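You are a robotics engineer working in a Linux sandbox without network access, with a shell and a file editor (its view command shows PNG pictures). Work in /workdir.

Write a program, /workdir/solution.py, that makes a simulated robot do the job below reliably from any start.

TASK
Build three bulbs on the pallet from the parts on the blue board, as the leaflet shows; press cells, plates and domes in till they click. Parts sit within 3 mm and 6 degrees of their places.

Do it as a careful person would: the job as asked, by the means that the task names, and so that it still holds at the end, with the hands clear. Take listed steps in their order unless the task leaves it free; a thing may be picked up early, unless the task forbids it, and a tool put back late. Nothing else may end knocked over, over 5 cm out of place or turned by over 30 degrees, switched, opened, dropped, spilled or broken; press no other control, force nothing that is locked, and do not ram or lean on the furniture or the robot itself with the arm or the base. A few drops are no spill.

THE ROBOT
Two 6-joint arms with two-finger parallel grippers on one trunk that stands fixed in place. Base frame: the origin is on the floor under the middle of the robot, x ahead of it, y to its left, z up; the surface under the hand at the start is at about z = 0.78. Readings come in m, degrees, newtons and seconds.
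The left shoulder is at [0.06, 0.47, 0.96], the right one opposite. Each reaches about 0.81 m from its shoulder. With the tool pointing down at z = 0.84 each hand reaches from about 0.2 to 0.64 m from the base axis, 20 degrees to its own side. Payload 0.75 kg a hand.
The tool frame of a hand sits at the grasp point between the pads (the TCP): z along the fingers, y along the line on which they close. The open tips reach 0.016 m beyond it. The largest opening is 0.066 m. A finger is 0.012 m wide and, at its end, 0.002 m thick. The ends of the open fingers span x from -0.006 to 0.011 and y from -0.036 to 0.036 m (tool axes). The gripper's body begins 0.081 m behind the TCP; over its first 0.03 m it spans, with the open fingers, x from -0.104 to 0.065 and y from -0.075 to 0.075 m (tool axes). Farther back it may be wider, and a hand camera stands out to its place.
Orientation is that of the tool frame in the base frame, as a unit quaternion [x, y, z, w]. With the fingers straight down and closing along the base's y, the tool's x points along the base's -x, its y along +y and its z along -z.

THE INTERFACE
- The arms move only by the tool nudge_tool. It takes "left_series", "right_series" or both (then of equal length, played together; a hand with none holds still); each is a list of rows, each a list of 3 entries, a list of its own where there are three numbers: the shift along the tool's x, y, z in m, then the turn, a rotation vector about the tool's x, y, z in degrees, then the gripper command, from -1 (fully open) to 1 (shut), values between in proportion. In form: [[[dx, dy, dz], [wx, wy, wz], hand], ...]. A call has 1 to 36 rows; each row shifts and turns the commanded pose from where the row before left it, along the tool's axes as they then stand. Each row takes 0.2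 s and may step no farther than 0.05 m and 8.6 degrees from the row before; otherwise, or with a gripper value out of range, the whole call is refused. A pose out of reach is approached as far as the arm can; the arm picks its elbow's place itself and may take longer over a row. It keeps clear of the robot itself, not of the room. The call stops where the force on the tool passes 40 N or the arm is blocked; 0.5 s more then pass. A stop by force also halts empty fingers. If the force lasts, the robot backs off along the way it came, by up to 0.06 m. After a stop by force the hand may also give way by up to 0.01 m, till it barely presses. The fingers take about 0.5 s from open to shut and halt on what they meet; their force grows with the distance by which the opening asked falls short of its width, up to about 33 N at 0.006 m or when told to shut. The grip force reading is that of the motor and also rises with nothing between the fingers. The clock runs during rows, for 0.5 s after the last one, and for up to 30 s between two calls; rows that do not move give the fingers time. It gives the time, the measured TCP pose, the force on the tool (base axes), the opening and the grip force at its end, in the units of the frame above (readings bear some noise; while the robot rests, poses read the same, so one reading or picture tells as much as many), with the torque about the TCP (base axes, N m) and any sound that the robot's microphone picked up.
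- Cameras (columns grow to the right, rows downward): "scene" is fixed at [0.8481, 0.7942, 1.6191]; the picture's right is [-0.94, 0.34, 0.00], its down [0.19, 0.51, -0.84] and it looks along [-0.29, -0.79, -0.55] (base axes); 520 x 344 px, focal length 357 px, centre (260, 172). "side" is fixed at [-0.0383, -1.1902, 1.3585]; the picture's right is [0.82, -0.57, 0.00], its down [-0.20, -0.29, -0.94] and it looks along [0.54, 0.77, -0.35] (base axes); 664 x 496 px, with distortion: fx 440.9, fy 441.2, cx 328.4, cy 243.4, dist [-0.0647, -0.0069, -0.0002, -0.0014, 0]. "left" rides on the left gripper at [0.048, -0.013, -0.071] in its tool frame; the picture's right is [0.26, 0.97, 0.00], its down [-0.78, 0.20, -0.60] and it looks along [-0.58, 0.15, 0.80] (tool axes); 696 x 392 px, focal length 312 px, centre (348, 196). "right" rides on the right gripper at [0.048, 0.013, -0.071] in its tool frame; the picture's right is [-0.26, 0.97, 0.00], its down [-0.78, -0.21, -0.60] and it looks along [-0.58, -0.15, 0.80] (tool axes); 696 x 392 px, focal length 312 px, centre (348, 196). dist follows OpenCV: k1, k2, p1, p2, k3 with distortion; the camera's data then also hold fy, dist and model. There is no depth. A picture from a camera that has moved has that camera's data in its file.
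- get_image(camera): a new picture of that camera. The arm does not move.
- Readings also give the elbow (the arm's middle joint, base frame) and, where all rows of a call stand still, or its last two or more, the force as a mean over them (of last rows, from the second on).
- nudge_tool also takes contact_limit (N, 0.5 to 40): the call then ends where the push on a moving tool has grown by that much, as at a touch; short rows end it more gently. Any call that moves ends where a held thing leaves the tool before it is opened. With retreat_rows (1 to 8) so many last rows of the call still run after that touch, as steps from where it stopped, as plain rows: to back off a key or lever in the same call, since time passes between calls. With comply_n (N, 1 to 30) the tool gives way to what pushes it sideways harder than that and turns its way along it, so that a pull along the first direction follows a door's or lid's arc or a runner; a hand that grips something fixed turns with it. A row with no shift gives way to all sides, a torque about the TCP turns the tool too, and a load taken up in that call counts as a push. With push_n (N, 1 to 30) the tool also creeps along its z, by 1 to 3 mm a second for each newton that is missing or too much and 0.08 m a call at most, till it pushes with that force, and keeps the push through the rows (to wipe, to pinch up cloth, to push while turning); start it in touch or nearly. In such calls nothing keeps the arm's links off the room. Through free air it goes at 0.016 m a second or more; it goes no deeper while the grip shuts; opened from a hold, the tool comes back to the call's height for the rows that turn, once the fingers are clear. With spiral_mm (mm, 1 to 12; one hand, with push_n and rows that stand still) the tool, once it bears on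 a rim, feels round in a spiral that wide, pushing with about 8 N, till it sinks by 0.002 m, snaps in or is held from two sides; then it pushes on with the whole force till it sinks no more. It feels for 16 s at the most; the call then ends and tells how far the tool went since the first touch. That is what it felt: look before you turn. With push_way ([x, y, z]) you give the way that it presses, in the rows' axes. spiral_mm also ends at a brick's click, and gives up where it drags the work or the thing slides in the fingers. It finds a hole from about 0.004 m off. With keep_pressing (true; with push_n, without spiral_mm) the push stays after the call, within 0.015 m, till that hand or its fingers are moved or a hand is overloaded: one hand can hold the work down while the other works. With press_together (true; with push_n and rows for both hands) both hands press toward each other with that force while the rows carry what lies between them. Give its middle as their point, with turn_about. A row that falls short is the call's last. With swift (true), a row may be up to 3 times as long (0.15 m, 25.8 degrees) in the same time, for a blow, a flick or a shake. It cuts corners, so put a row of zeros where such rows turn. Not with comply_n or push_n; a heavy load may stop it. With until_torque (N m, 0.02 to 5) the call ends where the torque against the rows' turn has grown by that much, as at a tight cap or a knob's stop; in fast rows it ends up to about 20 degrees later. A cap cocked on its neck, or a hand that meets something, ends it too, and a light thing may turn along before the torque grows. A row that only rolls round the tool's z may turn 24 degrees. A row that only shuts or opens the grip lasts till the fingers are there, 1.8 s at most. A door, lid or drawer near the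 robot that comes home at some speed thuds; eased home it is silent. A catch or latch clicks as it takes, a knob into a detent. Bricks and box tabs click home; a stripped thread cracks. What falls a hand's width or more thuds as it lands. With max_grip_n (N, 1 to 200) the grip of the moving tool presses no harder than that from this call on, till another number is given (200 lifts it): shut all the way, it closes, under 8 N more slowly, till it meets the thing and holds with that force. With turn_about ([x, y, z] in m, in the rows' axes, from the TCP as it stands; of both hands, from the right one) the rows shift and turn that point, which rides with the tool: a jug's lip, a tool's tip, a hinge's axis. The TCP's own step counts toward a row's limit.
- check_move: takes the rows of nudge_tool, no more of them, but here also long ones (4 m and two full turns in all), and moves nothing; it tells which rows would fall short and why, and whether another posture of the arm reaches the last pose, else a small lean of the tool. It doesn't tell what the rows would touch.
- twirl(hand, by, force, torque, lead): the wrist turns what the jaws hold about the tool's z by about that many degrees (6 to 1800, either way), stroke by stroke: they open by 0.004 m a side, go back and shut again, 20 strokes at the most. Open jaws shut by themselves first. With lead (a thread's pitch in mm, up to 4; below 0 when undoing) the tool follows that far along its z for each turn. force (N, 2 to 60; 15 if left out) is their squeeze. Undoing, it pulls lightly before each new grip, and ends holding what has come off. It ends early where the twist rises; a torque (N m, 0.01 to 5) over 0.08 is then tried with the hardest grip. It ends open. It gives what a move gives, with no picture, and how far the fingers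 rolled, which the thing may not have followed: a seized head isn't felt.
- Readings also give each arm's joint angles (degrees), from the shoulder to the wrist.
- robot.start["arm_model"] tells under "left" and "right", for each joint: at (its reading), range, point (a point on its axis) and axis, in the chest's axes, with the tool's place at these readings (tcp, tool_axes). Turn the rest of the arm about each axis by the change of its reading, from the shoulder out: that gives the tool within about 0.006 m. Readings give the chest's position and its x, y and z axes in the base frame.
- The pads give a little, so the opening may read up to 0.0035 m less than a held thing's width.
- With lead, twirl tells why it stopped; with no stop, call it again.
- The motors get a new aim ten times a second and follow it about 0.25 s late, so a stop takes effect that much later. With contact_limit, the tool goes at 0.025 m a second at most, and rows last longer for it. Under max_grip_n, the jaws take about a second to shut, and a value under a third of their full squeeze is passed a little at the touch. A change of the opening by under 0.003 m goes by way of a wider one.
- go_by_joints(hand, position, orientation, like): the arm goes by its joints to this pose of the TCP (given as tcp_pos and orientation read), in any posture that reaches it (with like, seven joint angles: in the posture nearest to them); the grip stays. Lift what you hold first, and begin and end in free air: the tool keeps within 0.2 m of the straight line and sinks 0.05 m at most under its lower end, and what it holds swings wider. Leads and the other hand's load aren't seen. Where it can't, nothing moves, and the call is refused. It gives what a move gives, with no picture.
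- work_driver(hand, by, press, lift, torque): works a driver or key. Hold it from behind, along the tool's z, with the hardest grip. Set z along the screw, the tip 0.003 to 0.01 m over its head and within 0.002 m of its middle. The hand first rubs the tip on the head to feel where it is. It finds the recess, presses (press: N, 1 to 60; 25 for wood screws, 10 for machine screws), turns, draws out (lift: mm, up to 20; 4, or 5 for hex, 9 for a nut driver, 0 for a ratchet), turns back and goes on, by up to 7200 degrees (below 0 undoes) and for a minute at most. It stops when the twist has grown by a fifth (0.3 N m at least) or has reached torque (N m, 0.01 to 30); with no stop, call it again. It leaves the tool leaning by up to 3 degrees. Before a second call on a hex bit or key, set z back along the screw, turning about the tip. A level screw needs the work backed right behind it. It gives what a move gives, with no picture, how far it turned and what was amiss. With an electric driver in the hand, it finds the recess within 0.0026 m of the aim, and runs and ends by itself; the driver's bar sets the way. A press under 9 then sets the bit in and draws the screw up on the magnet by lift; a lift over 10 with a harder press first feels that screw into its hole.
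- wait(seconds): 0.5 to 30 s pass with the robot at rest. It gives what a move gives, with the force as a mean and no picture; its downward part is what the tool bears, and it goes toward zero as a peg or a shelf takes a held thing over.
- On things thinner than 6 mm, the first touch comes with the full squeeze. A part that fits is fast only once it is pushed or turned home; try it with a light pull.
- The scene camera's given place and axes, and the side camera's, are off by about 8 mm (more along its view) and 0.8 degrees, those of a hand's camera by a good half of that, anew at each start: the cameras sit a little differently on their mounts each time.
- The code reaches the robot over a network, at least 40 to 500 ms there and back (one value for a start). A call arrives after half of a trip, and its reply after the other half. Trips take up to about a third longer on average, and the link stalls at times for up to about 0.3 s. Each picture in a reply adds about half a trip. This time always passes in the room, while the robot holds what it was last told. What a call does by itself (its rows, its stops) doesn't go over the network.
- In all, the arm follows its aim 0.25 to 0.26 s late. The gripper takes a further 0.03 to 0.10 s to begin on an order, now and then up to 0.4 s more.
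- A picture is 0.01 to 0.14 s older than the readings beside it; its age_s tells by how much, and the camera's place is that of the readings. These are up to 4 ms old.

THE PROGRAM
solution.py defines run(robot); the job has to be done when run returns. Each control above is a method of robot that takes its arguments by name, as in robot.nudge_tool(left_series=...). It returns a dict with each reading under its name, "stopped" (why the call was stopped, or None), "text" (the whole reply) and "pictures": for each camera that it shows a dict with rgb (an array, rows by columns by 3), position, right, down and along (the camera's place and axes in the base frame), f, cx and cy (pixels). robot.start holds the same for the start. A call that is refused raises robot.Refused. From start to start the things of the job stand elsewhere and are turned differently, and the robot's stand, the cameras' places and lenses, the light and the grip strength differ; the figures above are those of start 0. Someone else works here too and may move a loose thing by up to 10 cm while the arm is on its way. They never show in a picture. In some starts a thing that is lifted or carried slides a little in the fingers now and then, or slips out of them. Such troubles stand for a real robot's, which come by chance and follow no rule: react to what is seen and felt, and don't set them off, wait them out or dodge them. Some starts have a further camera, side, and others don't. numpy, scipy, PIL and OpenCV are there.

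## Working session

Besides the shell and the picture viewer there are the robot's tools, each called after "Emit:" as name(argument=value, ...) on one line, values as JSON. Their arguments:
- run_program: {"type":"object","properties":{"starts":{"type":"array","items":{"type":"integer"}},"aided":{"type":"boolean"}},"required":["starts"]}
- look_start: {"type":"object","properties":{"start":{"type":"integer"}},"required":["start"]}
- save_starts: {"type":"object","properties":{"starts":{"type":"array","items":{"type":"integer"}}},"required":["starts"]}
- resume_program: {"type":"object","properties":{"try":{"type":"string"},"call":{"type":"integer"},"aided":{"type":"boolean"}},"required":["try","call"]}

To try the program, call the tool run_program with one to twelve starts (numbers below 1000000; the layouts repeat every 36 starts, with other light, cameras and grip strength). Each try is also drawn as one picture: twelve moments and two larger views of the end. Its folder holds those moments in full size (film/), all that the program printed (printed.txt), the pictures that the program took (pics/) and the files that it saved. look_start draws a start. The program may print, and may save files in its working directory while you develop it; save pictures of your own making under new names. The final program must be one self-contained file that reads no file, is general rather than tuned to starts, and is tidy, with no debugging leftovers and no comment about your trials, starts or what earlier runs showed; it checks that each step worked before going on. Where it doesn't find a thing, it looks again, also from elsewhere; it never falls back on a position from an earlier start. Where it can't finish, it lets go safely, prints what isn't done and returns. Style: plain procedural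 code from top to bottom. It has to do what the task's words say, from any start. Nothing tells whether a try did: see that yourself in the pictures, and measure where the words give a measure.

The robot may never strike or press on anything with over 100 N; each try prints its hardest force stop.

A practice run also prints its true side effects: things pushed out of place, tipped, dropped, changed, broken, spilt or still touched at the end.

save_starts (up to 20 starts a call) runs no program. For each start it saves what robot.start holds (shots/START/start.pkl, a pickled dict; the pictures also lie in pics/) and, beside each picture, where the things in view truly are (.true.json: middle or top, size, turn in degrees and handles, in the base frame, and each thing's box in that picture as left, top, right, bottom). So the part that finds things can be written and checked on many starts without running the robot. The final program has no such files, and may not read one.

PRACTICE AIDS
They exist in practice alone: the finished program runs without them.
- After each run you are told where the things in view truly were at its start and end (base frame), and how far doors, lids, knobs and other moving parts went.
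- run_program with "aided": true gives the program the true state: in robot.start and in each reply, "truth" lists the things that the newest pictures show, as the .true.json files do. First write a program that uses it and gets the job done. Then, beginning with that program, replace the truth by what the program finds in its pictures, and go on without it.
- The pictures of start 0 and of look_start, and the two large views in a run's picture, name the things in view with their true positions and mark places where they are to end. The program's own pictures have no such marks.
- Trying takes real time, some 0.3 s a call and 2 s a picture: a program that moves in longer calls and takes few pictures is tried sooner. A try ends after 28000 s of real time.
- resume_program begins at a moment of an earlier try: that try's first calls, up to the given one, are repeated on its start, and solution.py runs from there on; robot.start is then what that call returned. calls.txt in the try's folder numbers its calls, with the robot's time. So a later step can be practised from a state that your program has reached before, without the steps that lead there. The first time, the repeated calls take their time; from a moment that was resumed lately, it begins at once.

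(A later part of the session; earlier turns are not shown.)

Emit:
run_program(starts=[255,260,250,203,253,241,240,259,200,201], aided=true)

```text
start 255: the program ran to its end; ended at 702 s after 299 calls; force stops 0; side effects: none; picture: runs/046_start255/film.png
truly, at the start (base frame, m): white housing middle [0.437, 0.16, 0.824], turned -90.0 degrees; white housing middle [0.486, 0.254, 0.824], turned -104.0 degrees; white housing middle [0.366, 0.325, 0.824], turned -90.0 degrees; wired cell middle [0.335, -0.002, 0.825], turned -170.0 degrees; light plate middle [0.264, 0.028, 0.795], turned -30.0 degrees; opal dome middle [0.437, -0.26, 0.815], turned -90.0 degrees; wired cell middle [0.273, 0.142, 0.825], turned 64.0 degrees; light plate middle [0.305, -0.18, 0.804], turned -20.0 degrees; opal dome middle [0.497, -0.422, 0.805], turned -171.0 degrees; wired cell middle [0.525, -0.204, 0.813], turned -153.0 degrees; light plate middle [0.264, -0.28, 0.799], turned -87.0 degrees; opal dome middle [0.323, -0.445, 0.806], turned 142.0 degrees; blue kit board middle [0.375, -0.05, 0.796], turned -90.0 degrees; bulb pallet middle [0.433, -0.05, 0.816], turned -90.0 degrees; bulb leaflet middle [0.625, -0.05, 0.913], turned -90.0 degrees; green press button middle [0.646, -0.391, 0.857], slid to -0.0 (shut 0.0, open 0.005)
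truly, at the end (base frame, m): white housing middle [0.437, 0.16, 0.824], turned -96.0 degrees; white housing middle [0.337, -0.106, 0.811], turned 21.0 degrees; white housing middle [0.376, 0.319, 0.824], turned -37.0 degrees; wired cell middle [0.335, -0.002, 0.825], turned -170.0 degrees; light plate middle [0.265, 0.028, 0.795], turned -30.0 degrees; opal dome middle [0.437, -0.26, 0.815], turned -90.0 degrees; wired cell middle [0.273, 0.142, 0.825], turned 64.0 degrees; light plate middle [0.305, -0.18, 0.804], turned -20.0 degrees; opal dome middle [0.364, -0.348, 0.808], turned -130.0 degrees; wired cell middle [0.525, -0.204, 0.813], turned -153.0 degrees; light plate middle [0.263, -0.28, 0.798], turned -87.0 degrees; opal dome middle [0.323, -0.446, 0.806], turned 142.0 degrees; battery middle [0.288, -0.68, 0.793], turned -4.0 degrees; driver board middle [0.309, -0.7, 0.786], turned to -0.0 degrees (shut 0.0, open 170.0); driver board middle [0.362, -0.682, 0.786], turned to -0.0 degrees (shut 0.0, open 170.0); battery middle [0.387, -0.704, 0.793], turned 174.0 degrees
truly, parts that move: green press button slides from 0 (shut) to 5 (open) mm: -0 at the start, -0 to -0 on the way, -0 at the end; driver board turns from 0 (shut) to 170 (open) degrees: -0 at the start, -0 to -0 on the way, -0 at the end; driver board turns from 0 (shut) to 170 (open) degrees: -0 at the start, -0 to -0 on the way, -0 at the end; driver board turns from 0 (shut) to 170 (open) degrees: -0 at the start, -0 to -0 on the way, -0 at the end; press ram slides from 0 (shut) to 105 (open) mm: 0 at the start, 0 to 0 on the way, 0 at the end
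B no topple plate
ck 107
B seen plate [([-70, -130, 805], 0, 1.05), ([-111, -230, 799], 16, 1.03), ([-111, 78, 796], 0, 0.98)]
B seen dome [([-52, -395, 807], 10, 0.98), ([62, -210, 816], 0, 0.87), ([-11, -298, 810], 178, 0.76)]
B no plan dome
ck 107
A v0 l twist -49 [33.7, 35.4] 34.0 34.7 True True tilt 1.2 OK
A v1 l twist -37 [33.0, 66.0] 36.0 36.0 False False tilt 0.7 LOST
A v0 l twist 50 [34.0, 35.4] 34.0 34.7 True True tilt 0.9 OK
A v1 l twist 40 [30.9, 34.3] 33.0 33.3 True True tilt 0.9 OK
A v0 l twist 39 [32.0, 65.6] 33.7 33.7 True False tilt 1.1 LOST
A v1 l twist -48 [33.0, 34.3] 33.0 33.3 True True tilt 0.9 OK
A v0 l twist -38 [31.6, 32.6] 31.6 32.0 True True tilt 0.5 OK
A v1 l twist 49 [34.3, 36.0] 35.0 35.4 True True tilt 1.8 OK
All three bulbs are built.
END h0 c0 p0 d0 calls 299 t 702 cpu 104 MB 373

start 260: the program ran to its end; ended at 763 s after 319 calls; force stops 0; side effects: none; picture: runs/046_start260/film.png
truly, at the start (base frame, m): white housing middle [0.537, 0.16, 0.824], turned -90.0 degrees; white housing middle [0.566, 0.325, 0.824], turned 109.0 degrees; white housing middle [0.384, 0.235, 0.824], turned -130.0 degrees; wired cell middle [0.442, 0.123, 0.825], turned 101.0 degrees; light plate middle [0.358, -0.025, 0.795], turned 2.0 degrees; opal dome middle [0.537, -0.26, 0.815], turned -90.0 degrees; wired cell middle [0.459, 0.019, 0.825], turned -60.0 degrees; light plate middle [0.475, -0.404, 0.799], turned -40.0 degrees; opal dome middle [0.451, -0.302, 0.812], turned 14.0 degrees; wired cell middle [0.341, 0.062, 0.817], turned -124.0 degrees; light plate middle [0.63, -0.384, 0.787], turned -22.0 degrees; opal dome middle [0.357, -0.421, 0.805], turned 89.0 degrees; blue kit board middle [0.475, -0.05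, 0.796], turned -90.0 degrees; bulb pallet middle [0.533, -0.05, 0.816], turned -90.0 degrees; bulb leaflet middle [0.717, -0.015, 0.913], turned -88.0 degrees
truly, at the end (base frame, m): white housing middle [0.537, 0.16, 0.824], turned -89.0 degrees; white housing middle [0.49, 0.013, 0.82], turned -133.0 degrees; white housing middle [0.552, 0.124, 0.81], turned 156.0 degrees; wired cell middle [0.442, 0.123, 0.825], turned 101.0 degrees; light plate middle [0.358, -0.025, 0.795], turned 2.0 degrees; opal dome middle [0.537, -0.26, 0.815], turned -90.0 degrees; wired cell middle [0.459, 0.019, 0.825], turned -60.0 degrees; light plate middle [0.475, -0.404, 0.799], turned -40.0 degrees; opal dome middle [0.451, -0.302, 0.811], turned 13.0 degrees; wired cell middle [0.341, 0.062, 0.817], turned -124.0 degrees; light plate middle [0.63, -0.384, 0.787], turned -22.0 degrees; opal dome middle [0.424, -0.137, 0.808], turned -129.0 degrees; battery middle [0.388, -0.681, 0.793], turned -4.0 degrees; driver board middle [0.409, -0.7, 0.786], turned to -0.0 degrees (shut 0.0, open 170.0); driver board middle [0.462, -0.682, 0.786], turned to -0.0 degrees (shut 0.0, open 170.0); battery middle [0.487, -0.704, 0.793], turned 174.0 degrees
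truly, parts that move: driver board turns from 0 (shut) to 170 (open) degrees: -0 at the start, -0 to -0 on the way, -0 at the end; driver board turns from 0 (shut) to 170 (open) degrees: -0 at the start, -0 to -0 on the way, -0 at the end; driver board turns from 0 (shut) to 170 (open) degrees: -0 at the start, -0 to -0 on the way, -0 at the end; green press button slides from 0 (shut) to 5 (open) mm: -0 at the start, -0 to -0 on the way, -0 at the end; press ram slides from 0 (shut) to 105 (open) mm: 0 at the start, 0 to 0 on the way, 0 at the end; battery lead turns from 0 (shut) to 110 (open) degrees: -0 at the start, -0 to -0 on the way, -0 at the end
B no topple plate
ck 113
B seen plate [([155, -334, 788], 0, 1.04), ([-117, 25, 796], 0, 1.02), ([0, -354, 800], 8, 1.02)]
B seen dome [([-25, -251, 813], 4, 1.05), ([59, -210, 816], 11, 0.92), ([-69, -87, 810], 168, 0.8)]
B dome 128 picked False [-70.0 -87.0 810.0] ([-51, -87, 808], 180)
ck 130
A v0 l twist -45 [32.9, 34.9] 32.8 34.0 True True tilt 1.1 OK
A v1 l twist -33 [34.4, 37.7] 36.4 36.5 True True tilt 1.1 OK
A v0 l twist 41 [33.5, 34.9] 33.5 33.9 True True tilt 1.7 OK
A v1 l twist 33 [33.0, 33.9] 32.9 33.0 True False tilt 0.3 OK
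A v0 l twist 24 [32.5, 65.7] 33.7 33.7 False False tilt 0.4 LOST
A v1 l twist -45 [33.3, 34.0] 33.0 33.2 True True tilt 1.2 OK
A v0 l twist -29 [32.8, 34.4] 33.3 33.5 True True tilt 0.4 OK
A v1 l twist 44 [33.9, 65.8] 34.0 36.8 True False tilt 1.0 LOST
All three bulbs are built.
END h0 c0 p0 d0 calls 319 t 763 cpu 99 MB 372

start 250: the program ran to its end; ended at 786 s after 289 calls; force stops 0; side effects: none; picture: runs/046_start250/film.png
truly, at the start (base frame, m): white housing middle [0.349, 0.162, 0.824], turned 23.0 degrees; white housing middle [0.553, 0.336, 0.803], turned 71.0 degrees; white housing middle [0.287, 0.327, 0.824], turned -49.0 degrees; wired cell middle [0.545, 0.241, 0.817], turned 115.0 degrees; light plate middle [0.293, -0.061, 0.803], turned 132.0 degrees; opal dome middle [0.259, -0.291, 0.81], turned -37.0 degrees; wired cell middle [0.232, 0.019, 0.817], turned -97.0 degrees; light plate middle [0.292, -0.173, 0.804], turned -19.0 degrees; opal dome middle [0.525, -0.389, 0.804], turned -122.0 degrees; wired cell middle [0.366, -0.293, 0.825], turned -179.0 degrees; light plate middle [0.422, -0.467, 0.787], turned 93.0 degrees; opal dome middle [0.297, -0.473, 0.8], turned 150.0 degrees; bulb pallet middle [0.433, -0.05, 0.816], turned -90.0 degrees; blue kit board middle [0.375, -0.05, 0.796], turned -90.0 degrees; bulb leaflet middle [0.609, -0.054, 0.913], turned -90.0 degrees; empty housing middle [0.735, 0.348, 0.812], turned -35.0 degrees
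truly, at the end (base frame, m): white housing middle [0.348, 0.162, 0.824], turned 37.0 degrees; white housing middle [0.553, 0.336, 0.803], turned 71.0 degrees; white housing middle [0.29, 0.366, 0.803], turned -12.0 degrees; wired cell middle [0.545, 0.241, 0.817], turned 115.0 degrees; light plate middle [0.293, -0.06, 0.802], turned 132.0 degrees; opal dome middle [0.258, -0.292, 0.81], turned -37.0 degrees; wired cell middle [0.232, 0.019, 0.817], turned -97.0 degrees; light plate middle [0.292, -0.173, 0.804], turned -19.0 degrees; opal dome middle [0.375, -0.447, 0.801], turned -159.0 degrees; wired cell middle [0.366, -0.293, 0.825], turned -179.0 degrees; light plate middle [0.423, -0.468, 0.787], turned 93.0 degrees; opal dome middle [0.297, -0.473, 0.8], turned 150.0 degrees; battery middle [0.288, -0.68, 0.793], turned -4.0 degrees; driver board middle [0.362, -0.682, 0.786], turned to -0.0 degrees (shut 0.0, open 170.0); driver board middle [0.309, -0.7, 0.786], turned to -0.0 degrees (shut 0.0, open 170.0); battery middle [0.387, -0.704, 0.793], turned 174.0 degrees
truly, parts that move: driver board turns from 0 (shut) to 170 (open) degrees: -0 at the start, -0 to -0 on the way, -0 at the end; driver board turns from 0 (shut) to 170 (open) degrees: -0 at the start, -0 to -0 on the way, -0 at the end; driver board turns from 0 (shut) to 170 (open) degrees: -0 at the start, -0 to -0 on the way, -0 at the end; green press button slides from 0 (shut) to 5 (open) mm: -0 at the start, -0 to -0 on the way, -0 at the end; press ram slides from 0 (shut) to 105 (open) mm: 0 at the start, 0 to 0 on the way, 0 at the end; battery lead turns from 0 (shut) to 110 (open) degrees: 0 at the start, 0 to 0 on the way, 0 at the end; battery lead turns from 0 (shut) to 110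 (open) degrees: -0 at the start, -0 to -0 on the way, -0 at the end; battery lead turns from 0 (shut) to 110 (open) degrees: 0 at the start, 0 to 0 on the way, 0 at the end
B no topple plate
ck 121
B seen plate [([-82, -10, 803], 15, 0.97), ([-83, -123, 805], 0, 0.95)]
B seen dome [([-117, -241, 811], 17, 1.07), ([-78, -423, 802], 0, 0.98), ([16, -398, 802], 154, 0.69)]
B dome 115 picked False [  16.0 -398.0  802.0] ([1, -397, 801], 159)
ck 135
A v0 l twist -46 [33.0, 34.7] 33.0 33.7 True True tilt 1.1 OK
A v1 l twist 46 [33.0, 34.7] 33.0 33.3 True True tilt 1.9 OK
A v0 l twist -45 [33.3, 35.0] 33.3 34.0 True True tilt 1.3 OK
A v1 l twist -43 [31.4, 34.3] 32.3 32.7 True True tilt 1.1 OK
A v0 l twist 47 [31.7, 33.3] 31.7 32.3 True True tilt 1.8 OK
A nopick
A nopick
A nopick
All three bulbs are built.
END h0 c0 p0 d0 calls 289 t 785 cpu 139 MB 388

start 203: the program ran to its end; ended at 843 s after 295 calls; force stops 0; side effects: none; picture: runs/046_start203/film.png
truly, at the start (base frame, m): white housing middle [0.368, 0.139, 0.824], turned -94.0 degrees; white housing middle [0.261, 0.212, 0.824], turned 2.0 degrees; white housing middle [0.274, 0.042, 0.824], turned 115.0 degrees; wired cell middle [0.35, 0.381, 0.817], turned 41.0 degrees; light plate middle [0.305, -0.085, 0.804], turned -90.0 degrees; opal dome middle [0.407, -0.449, 0.805], turned -133.0 degrees; wired cell middle [0.439, 0.193, 0.825], turned 172.0 degrees; light plate middle [0.305, -0.18, 0.804], turned -20.0 degrees; opal dome middle [0.526, -0.408, 0.804], turned -169.0 degrees; wired cell middle [0.275, 0.309, 0.825], turned 160.0 degrees; light plate middle [0.309, -0.303, 0.802], turned -168.0 degrees; opal dome middle [0.297, -0.458, 0.804], turned -168.0 degrees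; blue kit board middle [0.375, -0.05, 0.796], turned -90.0 degrees; bulb pallet middle [0.433, -0.05, 0.816], turned -90.0 degrees; bulb leaflet middle [0.625, -0.025, 0.913], turned -90.0 degrees; empty housing middle [0.735, 0.348, 0.812], turned -35.0 degrees
truly, at the end (base frame, m): white housing middle [0.453, 0.115, 0.811], turned -90.0 degrees; white housing middle [0.258, 0.213, 0.824], turned -14.0 degrees; white housing middle [0.369, 0.138, 0.824], turned -49.0 degrees; wired cell middle [0.35, 0.381, 0.817], turned 41.0 degrees; light plate middle [0.305, -0.085, 0.804], turned -90.0 degrees; opal dome middle [0.359, -0.286, 0.808], turned 40.0 degrees; wired cell middle [0.439, 0.193, 0.825], turned 172.0 degrees; light plate middle [0.305, -0.18, 0.804], turned -20.0 degrees; opal dome middle [0.526, -0.408, 0.804], turned -169.0 degrees; wired cell middle [0.275, 0.309, 0.825], turned 160.0 degrees; light plate middle [0.309, -0.304, 0.802], turned -168.0 degrees; opal dome middle [0.297, -0.458, 0.804], turned -168.0 degrees; battery middle [0.288, -0.68, 0.793], turned -4.0 degrees; driver board middle [0.362, -0.682, 0.786], turned to -0.0 degrees (shut 0.0, open 170.0); driver board middle [0.309, -0.7, 0.786], turned to -0.0 degrees (shut 0.0, open 170.0); battery middle [0.387, -0.704, 0.793], turned 174.0 degrees
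truly, parts that move: driver board turns from 0 (shut) to 170 (open) degrees: -0 at the start, -0 to -0 on the way, -0 at the end; driver board turns from 0 (shut) to 170 (open) degrees: -0 at the start, -0 to -0 on the way, -0 at the end; driver board turns from 0 (shut) to 170 (open) degrees: -0 at the start, -0 to -0 on the way, -0 at the end; green press button slides from 0 (shut) to 5 (open) mm: -0 at the start, -0 to -0 on the way, -0 at the end; battery lead turns from 0 (shut) to 110 (open) degrees: -0 at the start, -0 to -0 on the way, -0 at the end; press ram slides from 0 (shut) to 105 (open) mm: 0 at the start, 0 to 0 on the way, 0 at the end
B no topple plate
ck 142
B seen plate [([-70, -130, 805], 0, 0.98), ([-66, -253, 803], 15, 0.96), ([-70, -35, 805], 1, 0.89)]
B seen dome [([150, -358, 805], 7, 1.06), ([-78, -407, 806], 7, 1.03), ([44, -263, 810], 178, 0.72)]
B dome 128 picked False [  44.0 -264.0  810.0] ([-16, -236, 808], 169)
ck 161
A nopick
A v1 l twist 48 [32.6, 34.0] 32.6 33.0 True True tilt 1.9 OK
A v0 r twist 24 [30.6, 33.3] 32.0 32.0 True True tilt 0.1 OK
A nopick
A v0 l twist -39 [34.0, 36.0] 34.0 35.4 True True tilt 1.4 OK
A v1 l twist 46 [33.3, 34.3] 33.3 33.7 True True tilt 1.5 OK
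A nopick
A v1 l twist -49 [33.0, 34.0] 32.6 33.3 True True tilt 1.3 OK
All three bulbs are built.
END h0 c0 p0 d0 calls 295 t 842 cpu 178 MB 408

start 253: the program ran to its end; ended at 959 s after 360 calls; force stops 0; side effects: none; picture: runs/046_start253/film.png
truly, at the start (base frame, m): white housing middle [0.437, 0.16, 0.824], turned -90.0 degrees; white housing middle [0.525, 0.233, 0.805], turned -48.0 degrees; white housing middle [0.331, 0.205, 0.824], turned 3.0 degrees; wired cell middle [0.353, 0.108, 0.825], turned -97.0 degrees; light plate middle [0.322, -0.07, 0.804], turned -167.0 degrees; opal dome middle [0.437, -0.26, 0.815], turned -90.0 degrees; wired cell middle [0.336, -0.005, 0.825], turned 19.0 degrees; light plate middle [0.32, -0.238, 0.801], turned 132.0 degrees; opal dome middle [0.42, -0.47, 0.8], turned -98.0 degrees; wired cell middle [0.244, 0.11, 0.817], turned 88.0 degrees; light plate middle [0.3, -0.336, 0.801], turned -95.0 degrees; opal dome middle [0.296, -0.435, 0.808], turned -70.0 degrees; blue kit board middle [0.375, -0.05, 0.796], turned -90.0 degrees; bulb pallet middle [0.433, -0.05, 0.816], turned -90.0 degrees; bulb leaflet middle [0.622, -0.061, 0.913], turned -90.0 degrees
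truly, at the end (base frame, m): white housing middle [0.448, 0.161, 0.84], turned -101.0 degrees; white housing middle [0.525, 0.232, 0.805], turned -47.0 degrees; white housing middle [0.335, 0.203, 0.824], turned 58.0 degrees; wired cell middle [0.353, 0.107, 0.825], turned -97.0 degrees; light plate middle [0.323, -0.069, 0.803], turned -167.0 degrees; opal dome middle [0.437, -0.26, 0.815], turned -90.0 degrees; wired cell middle [0.336, -0.005, 0.825], turned 19.0 degrees; light plate middle [0.32, -0.238, 0.801], turned 132.0 degrees; opal dome middle [0.42, -0.47, 0.8], turned -98.0 degrees; wired cell middle [0.244, 0.11, 0.817], turned 88.0 degrees; light plate middle [0.3, -0.336, 0.801], turned -95.0 degrees; opal dome middle [0.35, -0.341, 0.809], turned -12.0 degrees; battery middle [0.288, -0.68, 0.793], turned -4.0 degrees; driver board middle [0.362, -0.682, 0.786], turned to -0.0 degrees (shut 0.0, open 170.0); driver board middle [0.309, -0.7, 0.786], turned to -0.0 degrees (shut 0.0, open 170.0); battery middle [0.387, -0.704, 0.793], turned 174.0 degrees
truly, parts that move: driver board turns from 0 (shut) to 170 (open) degrees: -0 at the start, -0 to -0 on the way, -0 at the end; driver board turns from 0 (shut) to 170 (open) degrees: -0 at the start, -0 to -0 on the way, -0 at the end; driver board turns from 0 (shut) to 170 (open) degrees: -0 at the start, -0 to -0 on the way, -0 at the end; green press button slides from 0 (shut) to 5 (open) mm: -0 at the start, -0 to -0 on the way, -0 at the end; press ram slides from 0 (shut) to 105 (open) mm: 0 at the start, 0 to 0 on the way, 0 at the end; driver board turns from 0 (shut) to 170 (open) degrees: 0 at the start, 0 to 0 on the way, 0 at the end; battery lead turns from 0 (shut) to 110 (open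) degrees: -0 at the start, -0 to -0 on the way, -0 at the end; battery lead turns from 0 (shut) to 110 (open) degrees: 0 at the start, 0 to 0 on the way, 0 at the end
B no topple plate
ck 138
B seen plate [([-75, -286, 802], 12, 1.0), ([-52, -20, 804], 17, 0.99), ([-54, -188, 802], 11, 0.98)]
B seen dome [([45, -419, 802], 0, 0.95), ([62, -210, 816], 0, 0.9), ([-14, -301, 810], 164, 0.75)]
B dome -108 picked False [ -14.0 -301.0  809.0] ([-25, -291, 809], 158)
ck 153
A v0 l twist -36 [33.8, 35.4] 34.4 34.6 True True tilt 0.8 OK
A v1 l twist -46 [31.6, 33.8] 32.4 32.8 True True tilt 0.6 OK
A v0 l twist 37 [32.0, 65.6] 33.6 33.6 False False tilt 0.9 LOST
A v1 l twist 45 [31.2, 32.8] 31.4 31.8 True True tilt 1.0 OK
A v0 l twist -46 [31.8, 34.0] 32.0 32.4 True True tilt 1.4 OK
A v1 l twist 47 [34.0, 34.8] 33.6 33.8 True True tilt 1.1 OK
A v0 l twist -44 [33.6, 35.4] 33.6 34.4 True True tilt 0.8 OK
A v1 l twist -37 [33.6, 34.6] 33.6 33.8 True True tilt 0.2 OK
All three bulbs are built.
END h0 c0 p0 d0 calls 360 t 959 cpu 154 MB 397

start 241: the program ran to its end; ended at 753 s after 336 calls; force stops 0; side effects: none; picture: runs/046_start241/film.png
truly, at the start (base frame, m): white housing middle [0.437, 0.06, 0.824], turned -90.0 degrees; white housing middle [0.569, 0.155, 0.816], turned 52.0 degrees; white housing middle [0.341, 0.114, 0.824], turned 13.0 degrees; wired cell middle [0.436, 0.201, 0.825], turned 117.0 degrees; light plate middle [0.276, -0.17, 0.801], turned 116.0 degrees; opal dome middle [0.531, -0.43, 0.8], turned -1.0 degrees; wired cell middle [0.343, -0.026, 0.825], turned 43.0 degrees; light plate middle [0.305, -0.28, 0.804], turned -20.0 degrees; opal dome middle [0.415, -0.561, 0.804], turned 132.0 degrees; wired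 cell middle [0.356, -0.148, 0.825], turned -64.0 degrees; light plate middle [0.332, -0.373, 0.803], turned -85.0 degrees; opal dome middle [0.32, -0.478, 0.815], turned -90.0 degrees; blue kit board middle [0.375, -0.15, 0.796], turned -90.0 degrees; bulb pallet middle [0.433, -0.15, 0.816], turned -90.0 degrees; bulb leaflet middle [0.615, -0.155, 0.913], turned -90.0 degrees
truly, at the end (base frame, m): white housing middle [0.445, 0.066, 0.838], turned -150.0 degrees; white housing middle [0.57, 0.153, 0.816], turned 93.0 degrees; white housing middle [0.344, 0.115, 0.824], turned -23.0 degrees; wired cell middle [0.437, 0.201, 0.825], turned 117.0 degrees; light plate middle [0.275, -0.17, 0.801], turned 116.0 degrees; opal dome middle [0.531, -0.43, 0.8], turned -1.0 degrees; wired cell middle [0.343, -0.026, 0.825], turned 43.0 degrees; light plate middle [0.305, -0.28, 0.804], turned -20.0 degrees; opal dome middle [0.384, -0.436, 0.808], turned -137.0 degrees; wired cell middle [0.356, -0.148, 0.825], turned -64.0 degrees; light plate middle [0.333, -0.372, 0.802], turned -85.0 degrees; opal dome middle [0.32, -0.478, 0.815], turned -90.0 degrees; green press button middle [0.646, -0.491, 0.857], slid to -0.0 (shut 0.0, open 0.005); battery middle [0.288, -0.78, 0.793], turned -4.0 degrees; press ram middle [0.726, -0.596, 1.079], slid to 0.0 (shut 0.0, open 0.105); driver board middle [0.362, -0.782, 0.786], turned to -0.0 degrees (shut 0.0, open 170.0)
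truly, parts that move: green press button slides from 0 (shut) to 5 (open) mm: -0 at the start, -0 to -0 on the way, -0 at the end; driver board turns from 0 (shut) to 170 (open) degrees: -0 at the start, -0 to -0 on the way, -0 at the end; press ram slides from 0 (shut) to 105 (open) mm: 0 at the start, 0 to 0 on the way, 0 at the end; driver board turns from 0 (shut) to 170 (open) degrees: -0 at the start, -0 to -0 on the way, -0 at the end; driver board turns from 0 (shut) to 170 (open) degrees: -0 at the start, -0 to -0 on the way, -0 at the end; battery lead turns from 0 (shut) to 110 (open) degrees: -0 at the start, -0 to -0 on the way, -0 at the end; battery lead turns from 0 (shut) to 110 (open) degrees: -0 at the start, -0 to -0 on the way, -0 at the end; battery lead turns from 0 (shut) to 110 (open) degrees: 0 at the start, 0 to 0 on the way, 0 at the end
B no topple plate
ck 111
B seen plate [([-42, -223, 803], 15, 1.0), ([-70, -130, 805], 0, 0.99), ([-99, -20, 802], 12, 0.97)]
B seen dome [([-55, -328, 816], 0, 0.97), ([156, -280, 801], 0, 0.94), ([24, -284, 810], 177, 0.77)]
B dome 128 picked False [  25.0 -285.0  810.0] ([9, -286, 808], 169)
ck 132
A v0 r twist -4 [34.5, 35.3] 34.5 34.7 True True tilt 0.4 OK
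A v1 l twist -17 [34.2, 35.3] 34.4 34.7 True False tilt 0.7 OK
A v0 r twist 1 [32.9, 35.2] 33.0 34.2 True True tilt 1.7 OK
A v1 r twist -4 [35.1, 36.9] 36.0 36.1 True True tilt 1.0 OK
A v0 r twist -1 [34.3, 35.2] 34.2 34.4 True True tilt 1.0 OK
A v1 l twist 24 [35.6, 36.4] 35.6 35.6 True False tilt 0.4 OK
A nopick
A v1 l twist 13 [31.7, 33.2] 32.0 32.3 True False tilt 0.2 OK
All three bulbs are built.
END h0 c0 p0 d0 calls 336 t 753 cpu 122 MB 373

start 240: the program ran to its end; ended at 784 s after 349 calls; force stops 0; side effects: none; picture: runs/046_start240/film.png
truly, at the start (base frame, m): white housing middle [0.437, 0.06, 0.824], turned -90.0 degrees; white housing middle [0.463, 0.214, 0.824], turned -84.0 degrees; white housing middle [0.305, 0.225, 0.824], turned -65.0 degrees; wired cell middle [0.365, -0.14, 0.825], turned 82.0 degrees; light plate middle [0.305, -0.185, 0.804], turned -90.0 degrees; opal dome middle [0.437, -0.36, 0.815], turned -90.0 degrees; wired cell middle [0.524, -0.117, 0.811], turned 96.0 degrees; light plate middle [0.321, -0.299, 0.803], turned -165.0 degrees; opal dome middle [0.437, -0.472, 0.815], turned -90.0 degrees; wired cell middle [0.24, -0.246, 0.817], turned -83.0 degrees; light plate middle [0.534, -0.471, 0.787], turned 94.0 degrees; opal dome middle [0.372, -0.564, 0.802], turned -164.0 degrees; bulb pallet middle [0.433, -0.15, 0.816], turned -90.0 degrees; blue kit board middle [0.375, -0.15, 0.796], turned -90.0 degrees; bulb leaflet middle [0.625, -0.15, 0.913], turned -90.0 degrees
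truly, at the end (base frame, m): white housing middle [0.435, 0.105, 0.812], turned -114.0 degrees; white housing middle [0.468, 0.213, 0.824], turned -81.0 degrees; white housing middle [0.303, 0.227, 0.824], turned -98.0 degrees; wired cell middle [0.365, -0.14, 0.825], turned 82.0 degrees; light plate middle [0.305, -0.185, 0.804], turned -90.0 degrees; opal dome middle [0.437, -0.36, 0.815], turned -90.0 degrees; wired cell middle [0.524, -0.116, 0.811], turned 96.0 degrees; light plate middle [0.321, -0.3, 0.803], turned -164.0 degrees; opal dome middle [0.437, -0.472, 0.815], turned -90.0 degrees; wired cell middle [0.24, -0.246, 0.817], turned -83.0 degrees; light plate middle [0.534, -0.471, 0.787], turned 94.0 degrees; opal dome middle [0.338, -0.437, 0.813], turned -114.0 degrees; battery middle [0.288, -0.78, 0.793], turned -4.0 degrees; driver board middle [0.362, -0.782, 0.786], turned to -0.0 degrees (shut 0.0, open 170.0); driver board middle [0.309, -0.8, 0.786], turned to -0.0 degrees (shut 0.0, open 170.0); green press button middle [0.646, -0.491, 0.857], slid to -0.0 (shut 0.0, open 0.005)
truly, parts that move: green press button slides from 0 (shut) to 5 (open) mm: -0 at the start, -0 to -0 on the way, -0 at the end; driver board turns from 0 (shut) to 170 (open) degrees: -0 at the start, -0 to -0 on the way, -0 at the end; press ram slides from 0 (shut) to 105 (open) mm: 0 at the start, 0 to 0 on the way, 0 at the end; driver board turns from 0 (shut) to 170 (open) degrees: -0 at the start, -0 to -0 on the way, -0 at the end; driver board turns from 0 (shut) to 170 (open) degrees: -0 at the start, -0 to -0 on the way, -0 at the end; battery lead turns from 0 (shut) to 110 (open) degrees: -0 at the start, -0 to -0 on the way, -0 at the end
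B no topple plate
ck 112
B seen plate [([-70, -35, 804], 0, 0.99), ([159, -321, 789], 1, 0.99), ([-54, -149, 803], 17, 0.97)]
B seen dome [([62, -210, 816], 0, 0.92), ([62, -322, 816], 0, 0.91), ([-35, 120, 811], 146, 0.85)]
B dome -108 picked True [ -40.0 -288.0  832.0] ([-37, -287, 813], 11)
ck 135
A v0 l twist -37 [33.9, 34.8] 33.9 33.9 True True tilt 0.9 OK
A v1 r twist 4 [33.1, 35.4] 33.9 34.2 True True tilt 0.8 OK
A v0 l twist 36 [35.1, 36.5] 35.1 35.4 True True tilt 1.4 OK
A v1 l twist -47 [34.2, 35.4] 34.2 34.8 True True tilt 1.6 OK
A v0 l twist 47 [33.9, 35.4] 33.9 34.5 True True tilt 1.6 OK
A v1 l twist 44 [33.1, 34.5] 33.1 33.3 True True tilt 0.7 OK
A v0 l twist -48 [34.2, 36.2] 35.1 35.4 True True tilt 1.5 OK
A v1 l twist -38 [34.5, 35.4] 34.5 34.8 True True tilt 0.2 OK
All three bulbs are built.
END h0 c0 p0 d0 calls 349 t 784 cpu 92 MB 382

start 259: the program ran to its end; ended at 774 s after 296 calls; force stops 0; side effects: none; picture: runs/046_start259/film.png
truly, at the start (base frame, m): white housing middle [0.451, 0.14, 0.824], turned -2.0 degrees; white housing middle [0.645, 0.277, 0.816], turned 57.0 degrees; white housing middle [0.42, 0.266, 0.824], turned -47.0 degrees; wired cell middle [0.434, 0.078, 0.825], turned 3.0 degrees; light plate middle [0.431, -0.08, 0.795], turned -84.0 degrees; opal dome middle [0.574, -0.375, 0.812], turned 20.0 degrees; wired cell middle [0.382, 0.12, 0.825], turned -94.0 degrees; light plate middle [0.417, -0.217, 0.804], turned 2.0 degrees; opal dome middle [0.455, -0.528, 0.8], turned 176.0 degrees; wired cell middle [0.332, -0.233, 0.817], turned -7.0 degrees; light plate middle [0.435, -0.313, 0.802], turned -4.0 degrees; opal dome middle [0.42, -0.428, 0.815], turned -90.0 degrees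; blue kit board middle [0.475, -0.1, 0.796], turned -90.0 degrees; bulb pallet middle [0.533, -0.1, 0.816], turned -90.0 degrees
truly, at the end (base frame, m): white housing middle [0.481, 0.118, 0.811], turned -12.0 degrees; white housing middle [0.608, 0.105, 0.805], turned 171.0 degrees; white housing middle [0.533, -0.005, 0.849], turned -113.0 degrees; wired cell middle [0.434, 0.078, 0.825], turned 3.0 degrees; light plate middle [0.431, -0.08, 0.795], turned -84.0 degrees; opal dome middle [0.574, -0.375, 0.812], turned 20.0 degrees; wired cell middle [0.382, 0.12, 0.825], turned -94.0 degrees; light plate middle [0.419, -0.216, 0.805], turned -19.0 degrees; opal dome middle [0.444, -0.204, 0.814], turned -41.0 degrees; wired cell middle [0.332, -0.233, 0.817], turned -7.0 degrees; light plate middle [0.435, -0.313, 0.802], turned -4.0 degrees; opal dome middle [0.42, -0.428, 0.815], turned -90.0 degrees; battery middle [0.388, -0.73, 0.793], turned -4.0 degrees; driver board middle [0.409, -0.75, 0.786], turned to -0.0 degrees (shut 0.0, open 170.0); driver board middle [0.462, -0.732, 0.786], turned to -0.0 degrees (shut 0.0, open 170.0); battery middle [0.487, -0.754, 0.793], turned 174.0 degrees
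truly, parts that move: driver board turns from 0 (shut) to 170 (open) degrees: -0 at the start, -0 to -0 on the way, -0 at the end; driver board turns from 0 (shut) to 170 (open) degrees: -0 at the start, -0 to -0 on the way, -0 at the end; driver board turns from 0 (shut) to 170 (open) degrees: -0 at the start, -0 to -0 on the way, -0 at the end; green press button slides from 0 (shut) to 5 (open) mm: -0 at the start, -0 to -0 on the way, -0 at the end; press ram slides from 0 (shut) to 105 (open) mm: 0 at the start, 0 to 0 on the way, 0 at the end; battery lead turns from 0 (shut) to 110 (open) degrees: 0 at the start, 0 to 0 on the way, 0 at the end
B no topple plate
ck 120
B seen plate [([-40, -213, 802], 14, 0.93), ([-44, 20, 796], 0, 0.92), ([-58, -117, 804], 0, 0.79)]
B seen dome [([98, -275, 812], 6, 1.06), ([-55, -328, 816], 0, 0.94), ([-46, -62, 810], 165, 0.72)]
B dome 115 picked False [-46.0 -62.0 810.0] ([-32, -105, 814], 124)
ck 135
A v0 l twist 33 [37.1, 38.3] 37.3 37.6 True False tilt 0.7 OK
A v1 l twist 34 [34.4, 36.0] 34.6 35.3 True False tilt 0.6 OK
A v0 l twist -33 [35.6, 36.5] 35.6 35.8 True True tilt 0.7 OK
A v1 l twist -43 [32.9, 34.9] 32.8 33.3 True True tilt 1.4 OK
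A v0 l twist 44 [32.0, 33.8] 32.4 32.9 True True tilt 1.6 OK
A v1 l twist -1 [35.3, 65.7] 35.3 36.7 True False tilt 0.5 LOST
A v0 l twist 32 [31.9, 66.1] 32.0 33.1 True False tilt 0.7 LOST
All three bulbs are built.
END h0 c0 p0 d0 calls 296 t 774 cpu 110 MB 378

start 200: the program ran to its end; ended at 792 s after 332 calls; force stops 0; side effects: none; picture: runs/046_start200/film.png
truly, at the start (base frame, m): white housing middle [0.41, 0.101, 0.824], turned -161.0 degrees; white housing middle [0.546, 0.216, 0.816], turned -95.0 degrees; white housing middle [0.327, 0.237, 0.824], turned 174.0 degrees; wired cell middle [0.246, -0.05, 0.817], turned -48.0 degrees; light plate middle [0.305, -0.135, 0.804], turned -90.0 degrees; opal dome middle [0.295, -0.516, 0.8], turned -16.0 degrees; wired cell middle [0.268, 0.025, 0.825], turned 178.0 degrees; light plate middle [0.285, -0.211, 0.802], turned -3.0 degrees; opal dome middle [0.394, -0.521, 0.8], turned 8.0 degrees; wired cell middle [0.289, 0.138, 0.825], turned 49.0 degrees; light plate middle [0.276, -0.341, 0.801], turned -85.0 degrees; opal dome middle [0.537, -0.422, 0.8], turned -98.0 degrees; blue kit board middle [0.375, -0.1, 0.796], turned -90.0 degrees; bulb pallet middle [0.433, -0.1, 0.816], turned -90.0 degrees; bulb leaflet middle [0.62, -0.11, 0.913], turned -91.0 degrees
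truly, at the end (base frame, m): white housing middle [0.416, 0.09, 0.824], turned -173.0 degrees; white housing middle [0.547, 0.215, 0.816], turned -106.0 degrees; white housing middle [0.327, 0.237, 0.824], turned 174.0 degrees; wired cell middle [0.246, -0.05, 0.817], turned -48.0 degrees; light plate middle [0.305, -0.135, 0.804], turned -90.0 degrees; opal dome middle [0.295, -0.516, 0.8], turned -16.0 degrees; wired cell middle [0.268, 0.025, 0.825], turned 178.0 degrees; light plate middle [0.285, -0.211, 0.802], turned -3.0 degrees; opal dome middle [0.394, -0.521, 0.8], turned 8.0 degrees; wired cell middle [0.289, 0.138, 0.825], turned 49.0 degrees; light plate middle [0.275, -0.341, 0.801], turned -85.0 degrees; opal dome middle [0.398, -0.438, 0.812], turned -26.0 degrees; battery middle [0.288, -0.73, 0.793], turned -4.0 degrees; driver board middle [0.362, -0.732, 0.786], turned to -0.0 degrees (shut 0.0, open 170.0); driver board middle [0.309, -0.75, 0.786], turned to -0.0 degrees (shut 0.0, open 170.0); battery middle [0.387, -0.754, 0.793], turned 174.0 degrees
truly, parts that move: driver board turns from 0 (shut) to 170 (open) degrees: -0 at the start, -0 to -0 on the way, -0 at the end; driver board turns from 0 (shut) to 170 (open) degrees: -0 at the start, -0 to -0 on the way, -0 at the end; driver board turns from 0 (shut) to 170 (open) degrees: -0 at the start, -0 to -0 on the way, -0 at the end; green press button slides from 0 (shut) to 5 (open) mm: -0 at the start, -0 to -0 on the way, -0 at the end; press ram slides from 0 (shut) to 105 (open) mm: 0 at the start, 0 to 0 on the way, 0 at the end; battery lead turns from 0 (shut) to 110 (open) degrees: -0 at the start, -0 to -0 on the way, -0 at the end
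B no topple plate
ck 113
B seen plate [([-70, -35, 806], 1, 1.02), ([-99, -241, 803], 13, 0.99), ([-90, -111, 804], 15, 0.94)]
B seen dome [([19, -421, 802], 0, 1.04), ([-80, -416, 802], 0, 0.99)]
ck 113
A v0 r twist 1 [33.4, 34.8] 33.4 34.0 True True tilt 1.0 OK
A v1 r twist 1 [33.2, 34.2] 33.0 33.2 True True tilt 0.4 OK
A v0 l twist 28 [31.6, 33.2] 31.6 32.0 True False tilt 0.5 OK
A v1 l twist 29 [32.8, 34.4] 32.8 33.2 True False tilt 0.7 OK
A v0 l twist -33 [34.2, 35.6] 34.2 34.8 True False tilt 0.6 OK
A v1 l twist 34 [32.2, 33.6] 32.2 32.6 True True tilt 0.6 OK
A v0 l twist -28 [33.2, 34.2] 33.2 33.4 True True tilt 0.3 OK
A v1 l twist 34 [34.2, 35.2] 34.2 34.4 True True tilt 0.4 OK
All three bulbs are built.
END h0 c0 p0 d0 calls 332 t 792 cpu 123 MB 350

start 201: the program ran to its end; ended at 712 s after 306 calls; force stops 0; side effects: none; picture: runs/046_start201/film.png
truly, at the start (base frame, m): white housing middle [0.266, 0.126, 0.824], turned -3.0 degrees; white housing middle [0.372, 0.327, 0.824], turned -168.0 degrees; white housing middle [0.352, 0.21, 0.824], turned 9.0 degrees; wired cell middle [0.528, 0.242, 0.817], turned 112.0 degrees; light plate middle [0.343, -0.055, 0.8], turned 107.0 degrees; opal dome middle [0.452, -0.47, 0.8], turned -115.0 degrees; wired cell middle [0.441, 0.247, 0.825], turned 28.0 degrees; light plate middle [0.322, -0.16, 0.803], turned 175.0 degrees; opal dome middle [0.437, -0.372, 0.815], turned -90.0 degrees; wired cell middle [0.409, -0.212, 0.825], turned 177.0 degrees; light plate middle [0.422, -0.27, 0.805], turned 97.0 degrees; opal dome middle [0.311, -0.316, 0.815], turned 72.0 degrees; blue kit board middle [0.375, -0.05, 0.796], turned -90.0 degrees; bulb pallet middle [0.433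, -0.05, 0.816], turned -90.0 degrees; bulb leaflet middle [0.625, -0.05, 0.913], turned -90.0 degrees; green press button middle [0.646, -0.391, 0.857], slid to -0.0 (shut 0.0, open 0.005)
truly, at the end (base frame, m): white housing middle [0.267, 0.126, 0.824], turned -39.0 degrees; white housing middle [0.376, 0.367, 0.803], turned 174.0 degrees; white housing middle [0.353, 0.211, 0.824], turned -1.0 degrees; wired cell middle [0.528, 0.242, 0.817], turned 112.0 degrees; light plate middle [0.342, -0.055, 0.8], turned 107.0 degrees; opal dome middle [0.452, -0.47, 0.8], turned -115.0 degrees; wired cell middle [0.441, 0.247, 0.825], turned 27.0 degrees; light plate middle [0.322, -0.16, 0.803], turned 175.0 degrees; opal dome middle [0.411, -0.414, 0.808], turned 162.0 degrees; wired cell middle [0.409, -0.212, 0.825], turned 177.0 degrees; light plate middle [0.422, -0.27, 0.805], turned 97.0 degrees; opal dome middle [0.311, -0.316, 0.815], turned 72.0 degrees; press ram middle [0.726, -0.496, 1.079], slid to 0.0 (shut 0.0, open 0.105); battery middle [0.451, -0.68, 0.793], turned 3.0 degrees; driver board middle [0.362, -0.682, 0.786], turned to -0.0 degrees (shut 0.0, open 170.0); battery middle [0.387, -0.704, 0.793], turned 174.0 degrees
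truly, parts that move: green press button slides from 0 (shut) to 5 (open) mm: -0 at the start, -0 to -0 on the way, -0 at the end; driver board turns from 0 (shut) to 170 (open) degrees: -0 at the start, -0 to -0 on the way, -0 at the end; driver board turns from 0 (shut) to 170 (open) degrees: -0 at the start, -0 to -0 on the way, -0 at the end; driver board turns from 0 (shut) to 170 (open) degrees: -0 at the start, -0 to -0 on the way, -0 at the end; press ram slides from 0 (shut) to 105 (open) mm: 0 at the start, 0 to 0 on the way, 0 at the end; battery lead turns from 0 (shut) to 110 (open) degrees: 0 at the start, 0 to 0 on the way, 0 at the end; battery lead turns from 0 (shut) to 110 (open) degrees: -0 at the start, -0 to -0 on the way, -0 at the end; battery lead turns from 0 (shut) to 110 (open) degrees: 0 at the start, 0 to 0 on the way, 0 at the end
B no topple plate
ck 117
B seen plate [([-32, -5, 800], 9, 1.0), ([47, -220, 806], 1, 0.98), ([-53, -110, 803], 16, 0.97)]
B seen dome [([-64, -266, 816], 5, 0.91), ([77, -420, 802], 0, 0.9), ([38, -365, 810], 167, 0.74)]
B dome -108 picked False [  38.0 -365.0  810.0] ([38, -365, 808], 168)
ck 126
A v0 r twist -1 [32.0, 32.6] 31.8 32.0 True True tilt 0.2 OK
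A v1 l twist -42 [32.6, 33.8] 32.6 32.8 True True tilt 0.7 OK
A v0 l twist -45 [33.0, 34.6] 33.0 33.8 True True tilt 0.1 OK
A v1 l twist -47 [31.2, 32.4] 31.4 31.6 True True tilt 0.8 OK
A v0 r twist 3 [30.4, 31.6] 30.4 30.8 True True tilt 0.4 OK
A v1 l twist 49 [33.6, 35.2] 33.6 34.4 True True tilt 1.4 OK
A nopick
A nopick
All three bulbs are built.
END h0 c0 p0 d0 calls 306 t 712 cpu 121 MB 373
```

```bash
cd /workdir; for r in 260 250 203 253 241 240 259 201; do echo "=== $r"; grep -A12 "PLAN .* dome w66 lean -\?1[0-9][0-9]" runs/046_start$r/log.txt | grep -v "arrive\|look pic\|CLOSE" | cut -c1-200 | head -9; done; grep -h "stock" runs/046_start200/log.txt | tail -2 | cut -c1-400
```

```text
=== 260
  PLAN right dome w66 lean 128 h8 cost 27.1 from [-72.2 -85.8 829.6] t169 to [-100.0 -168.0  832.0] t53 wrist [464.0 -65.6  76.0 -43.7] [482.3 -54.8 101.2 143.5]
    refit dome True merit 0.71 moved [-1.5  0.6  0.2  0.5 -0.1  0.1] foot [-73.6 -85.2 829.8] err [-1.0  0.5  1.8] tilt 168.9/169 foot 781
    trace 22.2,-44.7,-8.5 8.9,-40.6,-18.4 5.0,-14.6,-9.1 0.6,-4.5,-3.5 0.7,-1.6,-1.1 1.0,0.0,0.2
    settle True 5 calls miss [ 0.6  0.8  0.2 -0.6 -0.1 -1.3] z 824.0
    grip 57.7
      call 122 nudge_tool {} stopped: stopped in row 4 (right hand): the held thing left the tool; the commanded pose is now the measured one heard: None
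  picked False
      NEW opal dome [-51.0 -87.0 808.0] tilt 180 yaw -129.0
=== 250
  PLAN right dome w66 lean 115 h8 cost 19.9 from [   8.7 -402.8  820.7] t155 to [ -30.0 -156.0  832.0] t53 wrist [468.1 -11.3  90.9 -15.7] [498.7 -41.7 101.8 134.4]
    refit dome True merit 0.65 moved [ 0.2 -0.0 -0.0  0.0  0.3  0.1] foot [   8.9 -402.9  820.7] err [ 0.0 -0.2  1.2] tilt 155.1/153 foot 762
    trace -19.6,-14.1,-27.3 -10.9,-3.9,-13.1 -3.8,-1.0,-4.9 -0.0,-0.2,-1.4
    settle True 3 calls miss [ 0.0 -0.2 -1.4 -0.0 -0.0 -0.1] z 818.7
    grip 0.0
  picked False
      NEW opal dome [   1.0 -397.0  801.0] tilt 159 yaw -160.0
=== 203
  PLAN right dome w66 lean 128 h8 cost 27.5 from [  43.6 -262.7  829.9] t178 to [  90.0 -180.0  832.0] t53 wrist [360.6  65.1  60.1  38.5] [ 447.8   78.4   80.8 -132.5]
    refit dome True merit 0.78 moved [ 0.6 -1.2  0.4  0.7  1.4  0.0] foot [  44.1 -263.9  830.3] err [ 0.3 -0.7  2.0] tilt 179.3/180 foot 788
    trace 13.6,35.6,-26.2 6.7,14.1,-11.6 3.2,5.5,-4.2 1.4,0.5,-0.5 0.5,0.4,0.3 -2.1,0.6,-1.1 -2.0,0.3,-0.8 0.4,-0.5,-0.1
    settle True 7 calls miss [ 0.6 -0.3 -0.1  0.5  0.8  0.4] z 825.4
    grip 0.0
  picked False
      NEW opal dome [ -16.0 -236.0  808.0] tilt 169 yaw 40.0
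=== 253
  PLAN right dome w66 lean -108 h8 cost 23.4 from [ -10.4 -297.7  829.7] t165 to [  20.0 -312.0  832.0] t53 wrist [ 293.4   70.9   65.1 -144.7] [468.3  32.6  96.6  20.0]
    refit dome True merit 0.73 moved [ 0.3 -0.2 -0.7  1.1  1.3 -0.5] foot [ -10.1 -298.0  829.0] err [0.6 0.7 0.5] tilt 164.5/164 foot 778
    trace 15.1,38.8,-25.6 7.7,15.8,-9.2 2.8,6.5,-4.3 1.3,1.2,-0.7 0.8,-0.1,-0.5
    settle True 4 calls miss [ 0.8  0.2 -0.5  1.4  0.1  0.8] z 824.3
    grip 0.0
  picked False
      NEW opal dome [ -25.0 -291.0  809.0] tilt 158 yaw -12.0
=== 241
  PLAN right dome w66 lean 128 h8 cost 25.5 from [  22.9 -284.1  830.1] t178 to [  60.0 -288.0  832.0] t53 wrist [437.0  34.3  86.8  28.0] [ 417.0   61.2   90.8 -149.3]
    refit dome True merit 0.79 moved [ 1.5 -1.0  0.2  0.0  1.7  0.0] foot [  24.5 -285.0  830.4] err [ 0.6 -0.8  2.1] tilt 179.3/180 foot 788
    trace -6.6,32.5,-25.6 -9.2,25.6,-19.4 -5.3,12.9,-10.1 -1.2,4.2,-2.9 -0.7,0.9,-1.5 0.0,0.6,-0.4 0.1,0.1,-0.4 -0.1,-0.9,0.1 -0.2,-0.8,0.1 -0.2,-0.7,0.2 -0.3,-0.6,0.9
    settle True 10 calls miss [-0.2 -0.6  0.9  0.7  1.1  0.7] z 824.5
    grip 0.0
  picked False
      NEW opal dome [   9.0 -286.0  808.0] tilt 169 yaw -137.0
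=== 240
  PLAN right dome w66 lean -108 h8 cost 18.7 from [-23.8 121.1 827.9] t147 to [ -40.0 -288.0  832.0] t53 wrist [471.7 -47.9  54.1  99.6] [302.2  49.5  71.6  26.6]
    refit dome True merit 0.78 moved [-0.1  0.2 -0.3 -0.2 -0.4  0.1] foot [-23.9 121.3 827.6] err [0.1 0.5 0.6] tilt 146.9/146 foot 769
    trace 18.3,-25.2,-33.1 5.5,-10.5,-10.5 0.6,-3.4,-2.7 -0.0,-1.3,-0.8
    settle True 3 calls miss [ 1.0 -0.7 -0.8 -0.2 -0.0 -0.1] z 825.6
    grip 60.0
    hold pic 47 merit 0.58 seen 64 open 60.0 moved [-3.7  0.4 -3.0 -0.0  0.2  0.0] err [-2.6 -0.2  3.0] tilt 146.8/135 foot 805
  picked True
    hold pic 48 merit 0.44 seen 62 open 60.0 moved [ 0.0  0.3  0.0 -0.0  0.0  0.0] err [ 1.0 -2.6  3.7] tilt 54.2/42 foot 819
=== 259
  PLAN right dome w66 lean 115 h8 cost 23.2 from [-43.1 -67.0 829.2] t165 to [ -30.0 -144.0  832.0] t53 wrist [502.5 -48.5  80.3 -48.9] [424.7 -67.5  73.2 127.5]
    refit dome True merit 0.68 moved [-0.0  0.3  0.1 -0.7  0.2  0.1] foot [-43.1 -66.7 829.3] err [ 0.4 -0.4  0.7] tilt 165.8/163 foot 780
    trace 0.7,-35.2,-25.5 -0.8,-16.0,-10.5 -0.1,-5.4,-3.6 0.1,-1.1,-1.1 1.0,0.2,-0.0
    settle True 4 calls miss [ 0.6  0.8 -0.0 -0.5 -0.1 -0.5] z 824.7
    grip 0.0
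  picked False
      NEW opal dome [ -32.0 -105.0  814.0] tilt 124 yaw -42.0
=== 201
  PLAN right dome w66 lean -108 h8 cost 24.7 from [  37.2 -368.9  829.9] t167 to [  10.0 -360.0  832.0] t53 wrist [470.7 -34.2  98.4 148.7] [415.7  36.7  87.4  29.5]
    refit dome False merit 0.74 moved [0.0 0.0 0.0 0.0 0.0 0.0] foot [  37.2 -368.9  829.9] err [-0.1  0.4  2.1] tilt 167.5/168 foot 781
  picked False
  PLAN right housing w2 lean 30 h53 cost 1.8 from [-108.8  175.6  788.3] t0 to 1 t0 wrist [537.8  -1.5  40.2   2.7] [471.9  12.1  33.4 -21.8]
    refit housing True merit 0.98 moved [-0.2  0.5 -0.0  0.4  0.1 -0.0] foot [-109.0  176.2  788.3] err [0.1 0.2 0.2] tilt 0.2/0 foot 788
stock h [ 35 201] t0 m0.97 | h [-48 337] t1 m0.92 | h [171 316] t0 m0.85 | c [-87 237] t0 m0.98 | c [-130   51] t1 m0.90 | c [-106  124] t0 m0.90 | p [-70 -35] t1 m1.02 | p [ -99 -241] t14 m0.99 | p [ -90 -111] t15 m0.94 | d [ -80 -416] t0 m1.00 | d [  19 -421] t0 m0.99 | d [  18 -340] t162 m0.55
stock h [ 35 201] t0 m0.97 | h [-48 337] t1 m0.92 | h [171 316] t0 m0.85 | c [-87 237] t0 m0.98 | c [-130   51] t1 m0.90 | c [-106  124] t0 m0.90 | p [-70 -35] t1 m1.02 | p [ -99 -241] t14 m0.99 | p [ -90 -111] t15 m0.94 | d [  19 -421] t0 m1.04 | d [ -80 -416] t0 m0.99
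```

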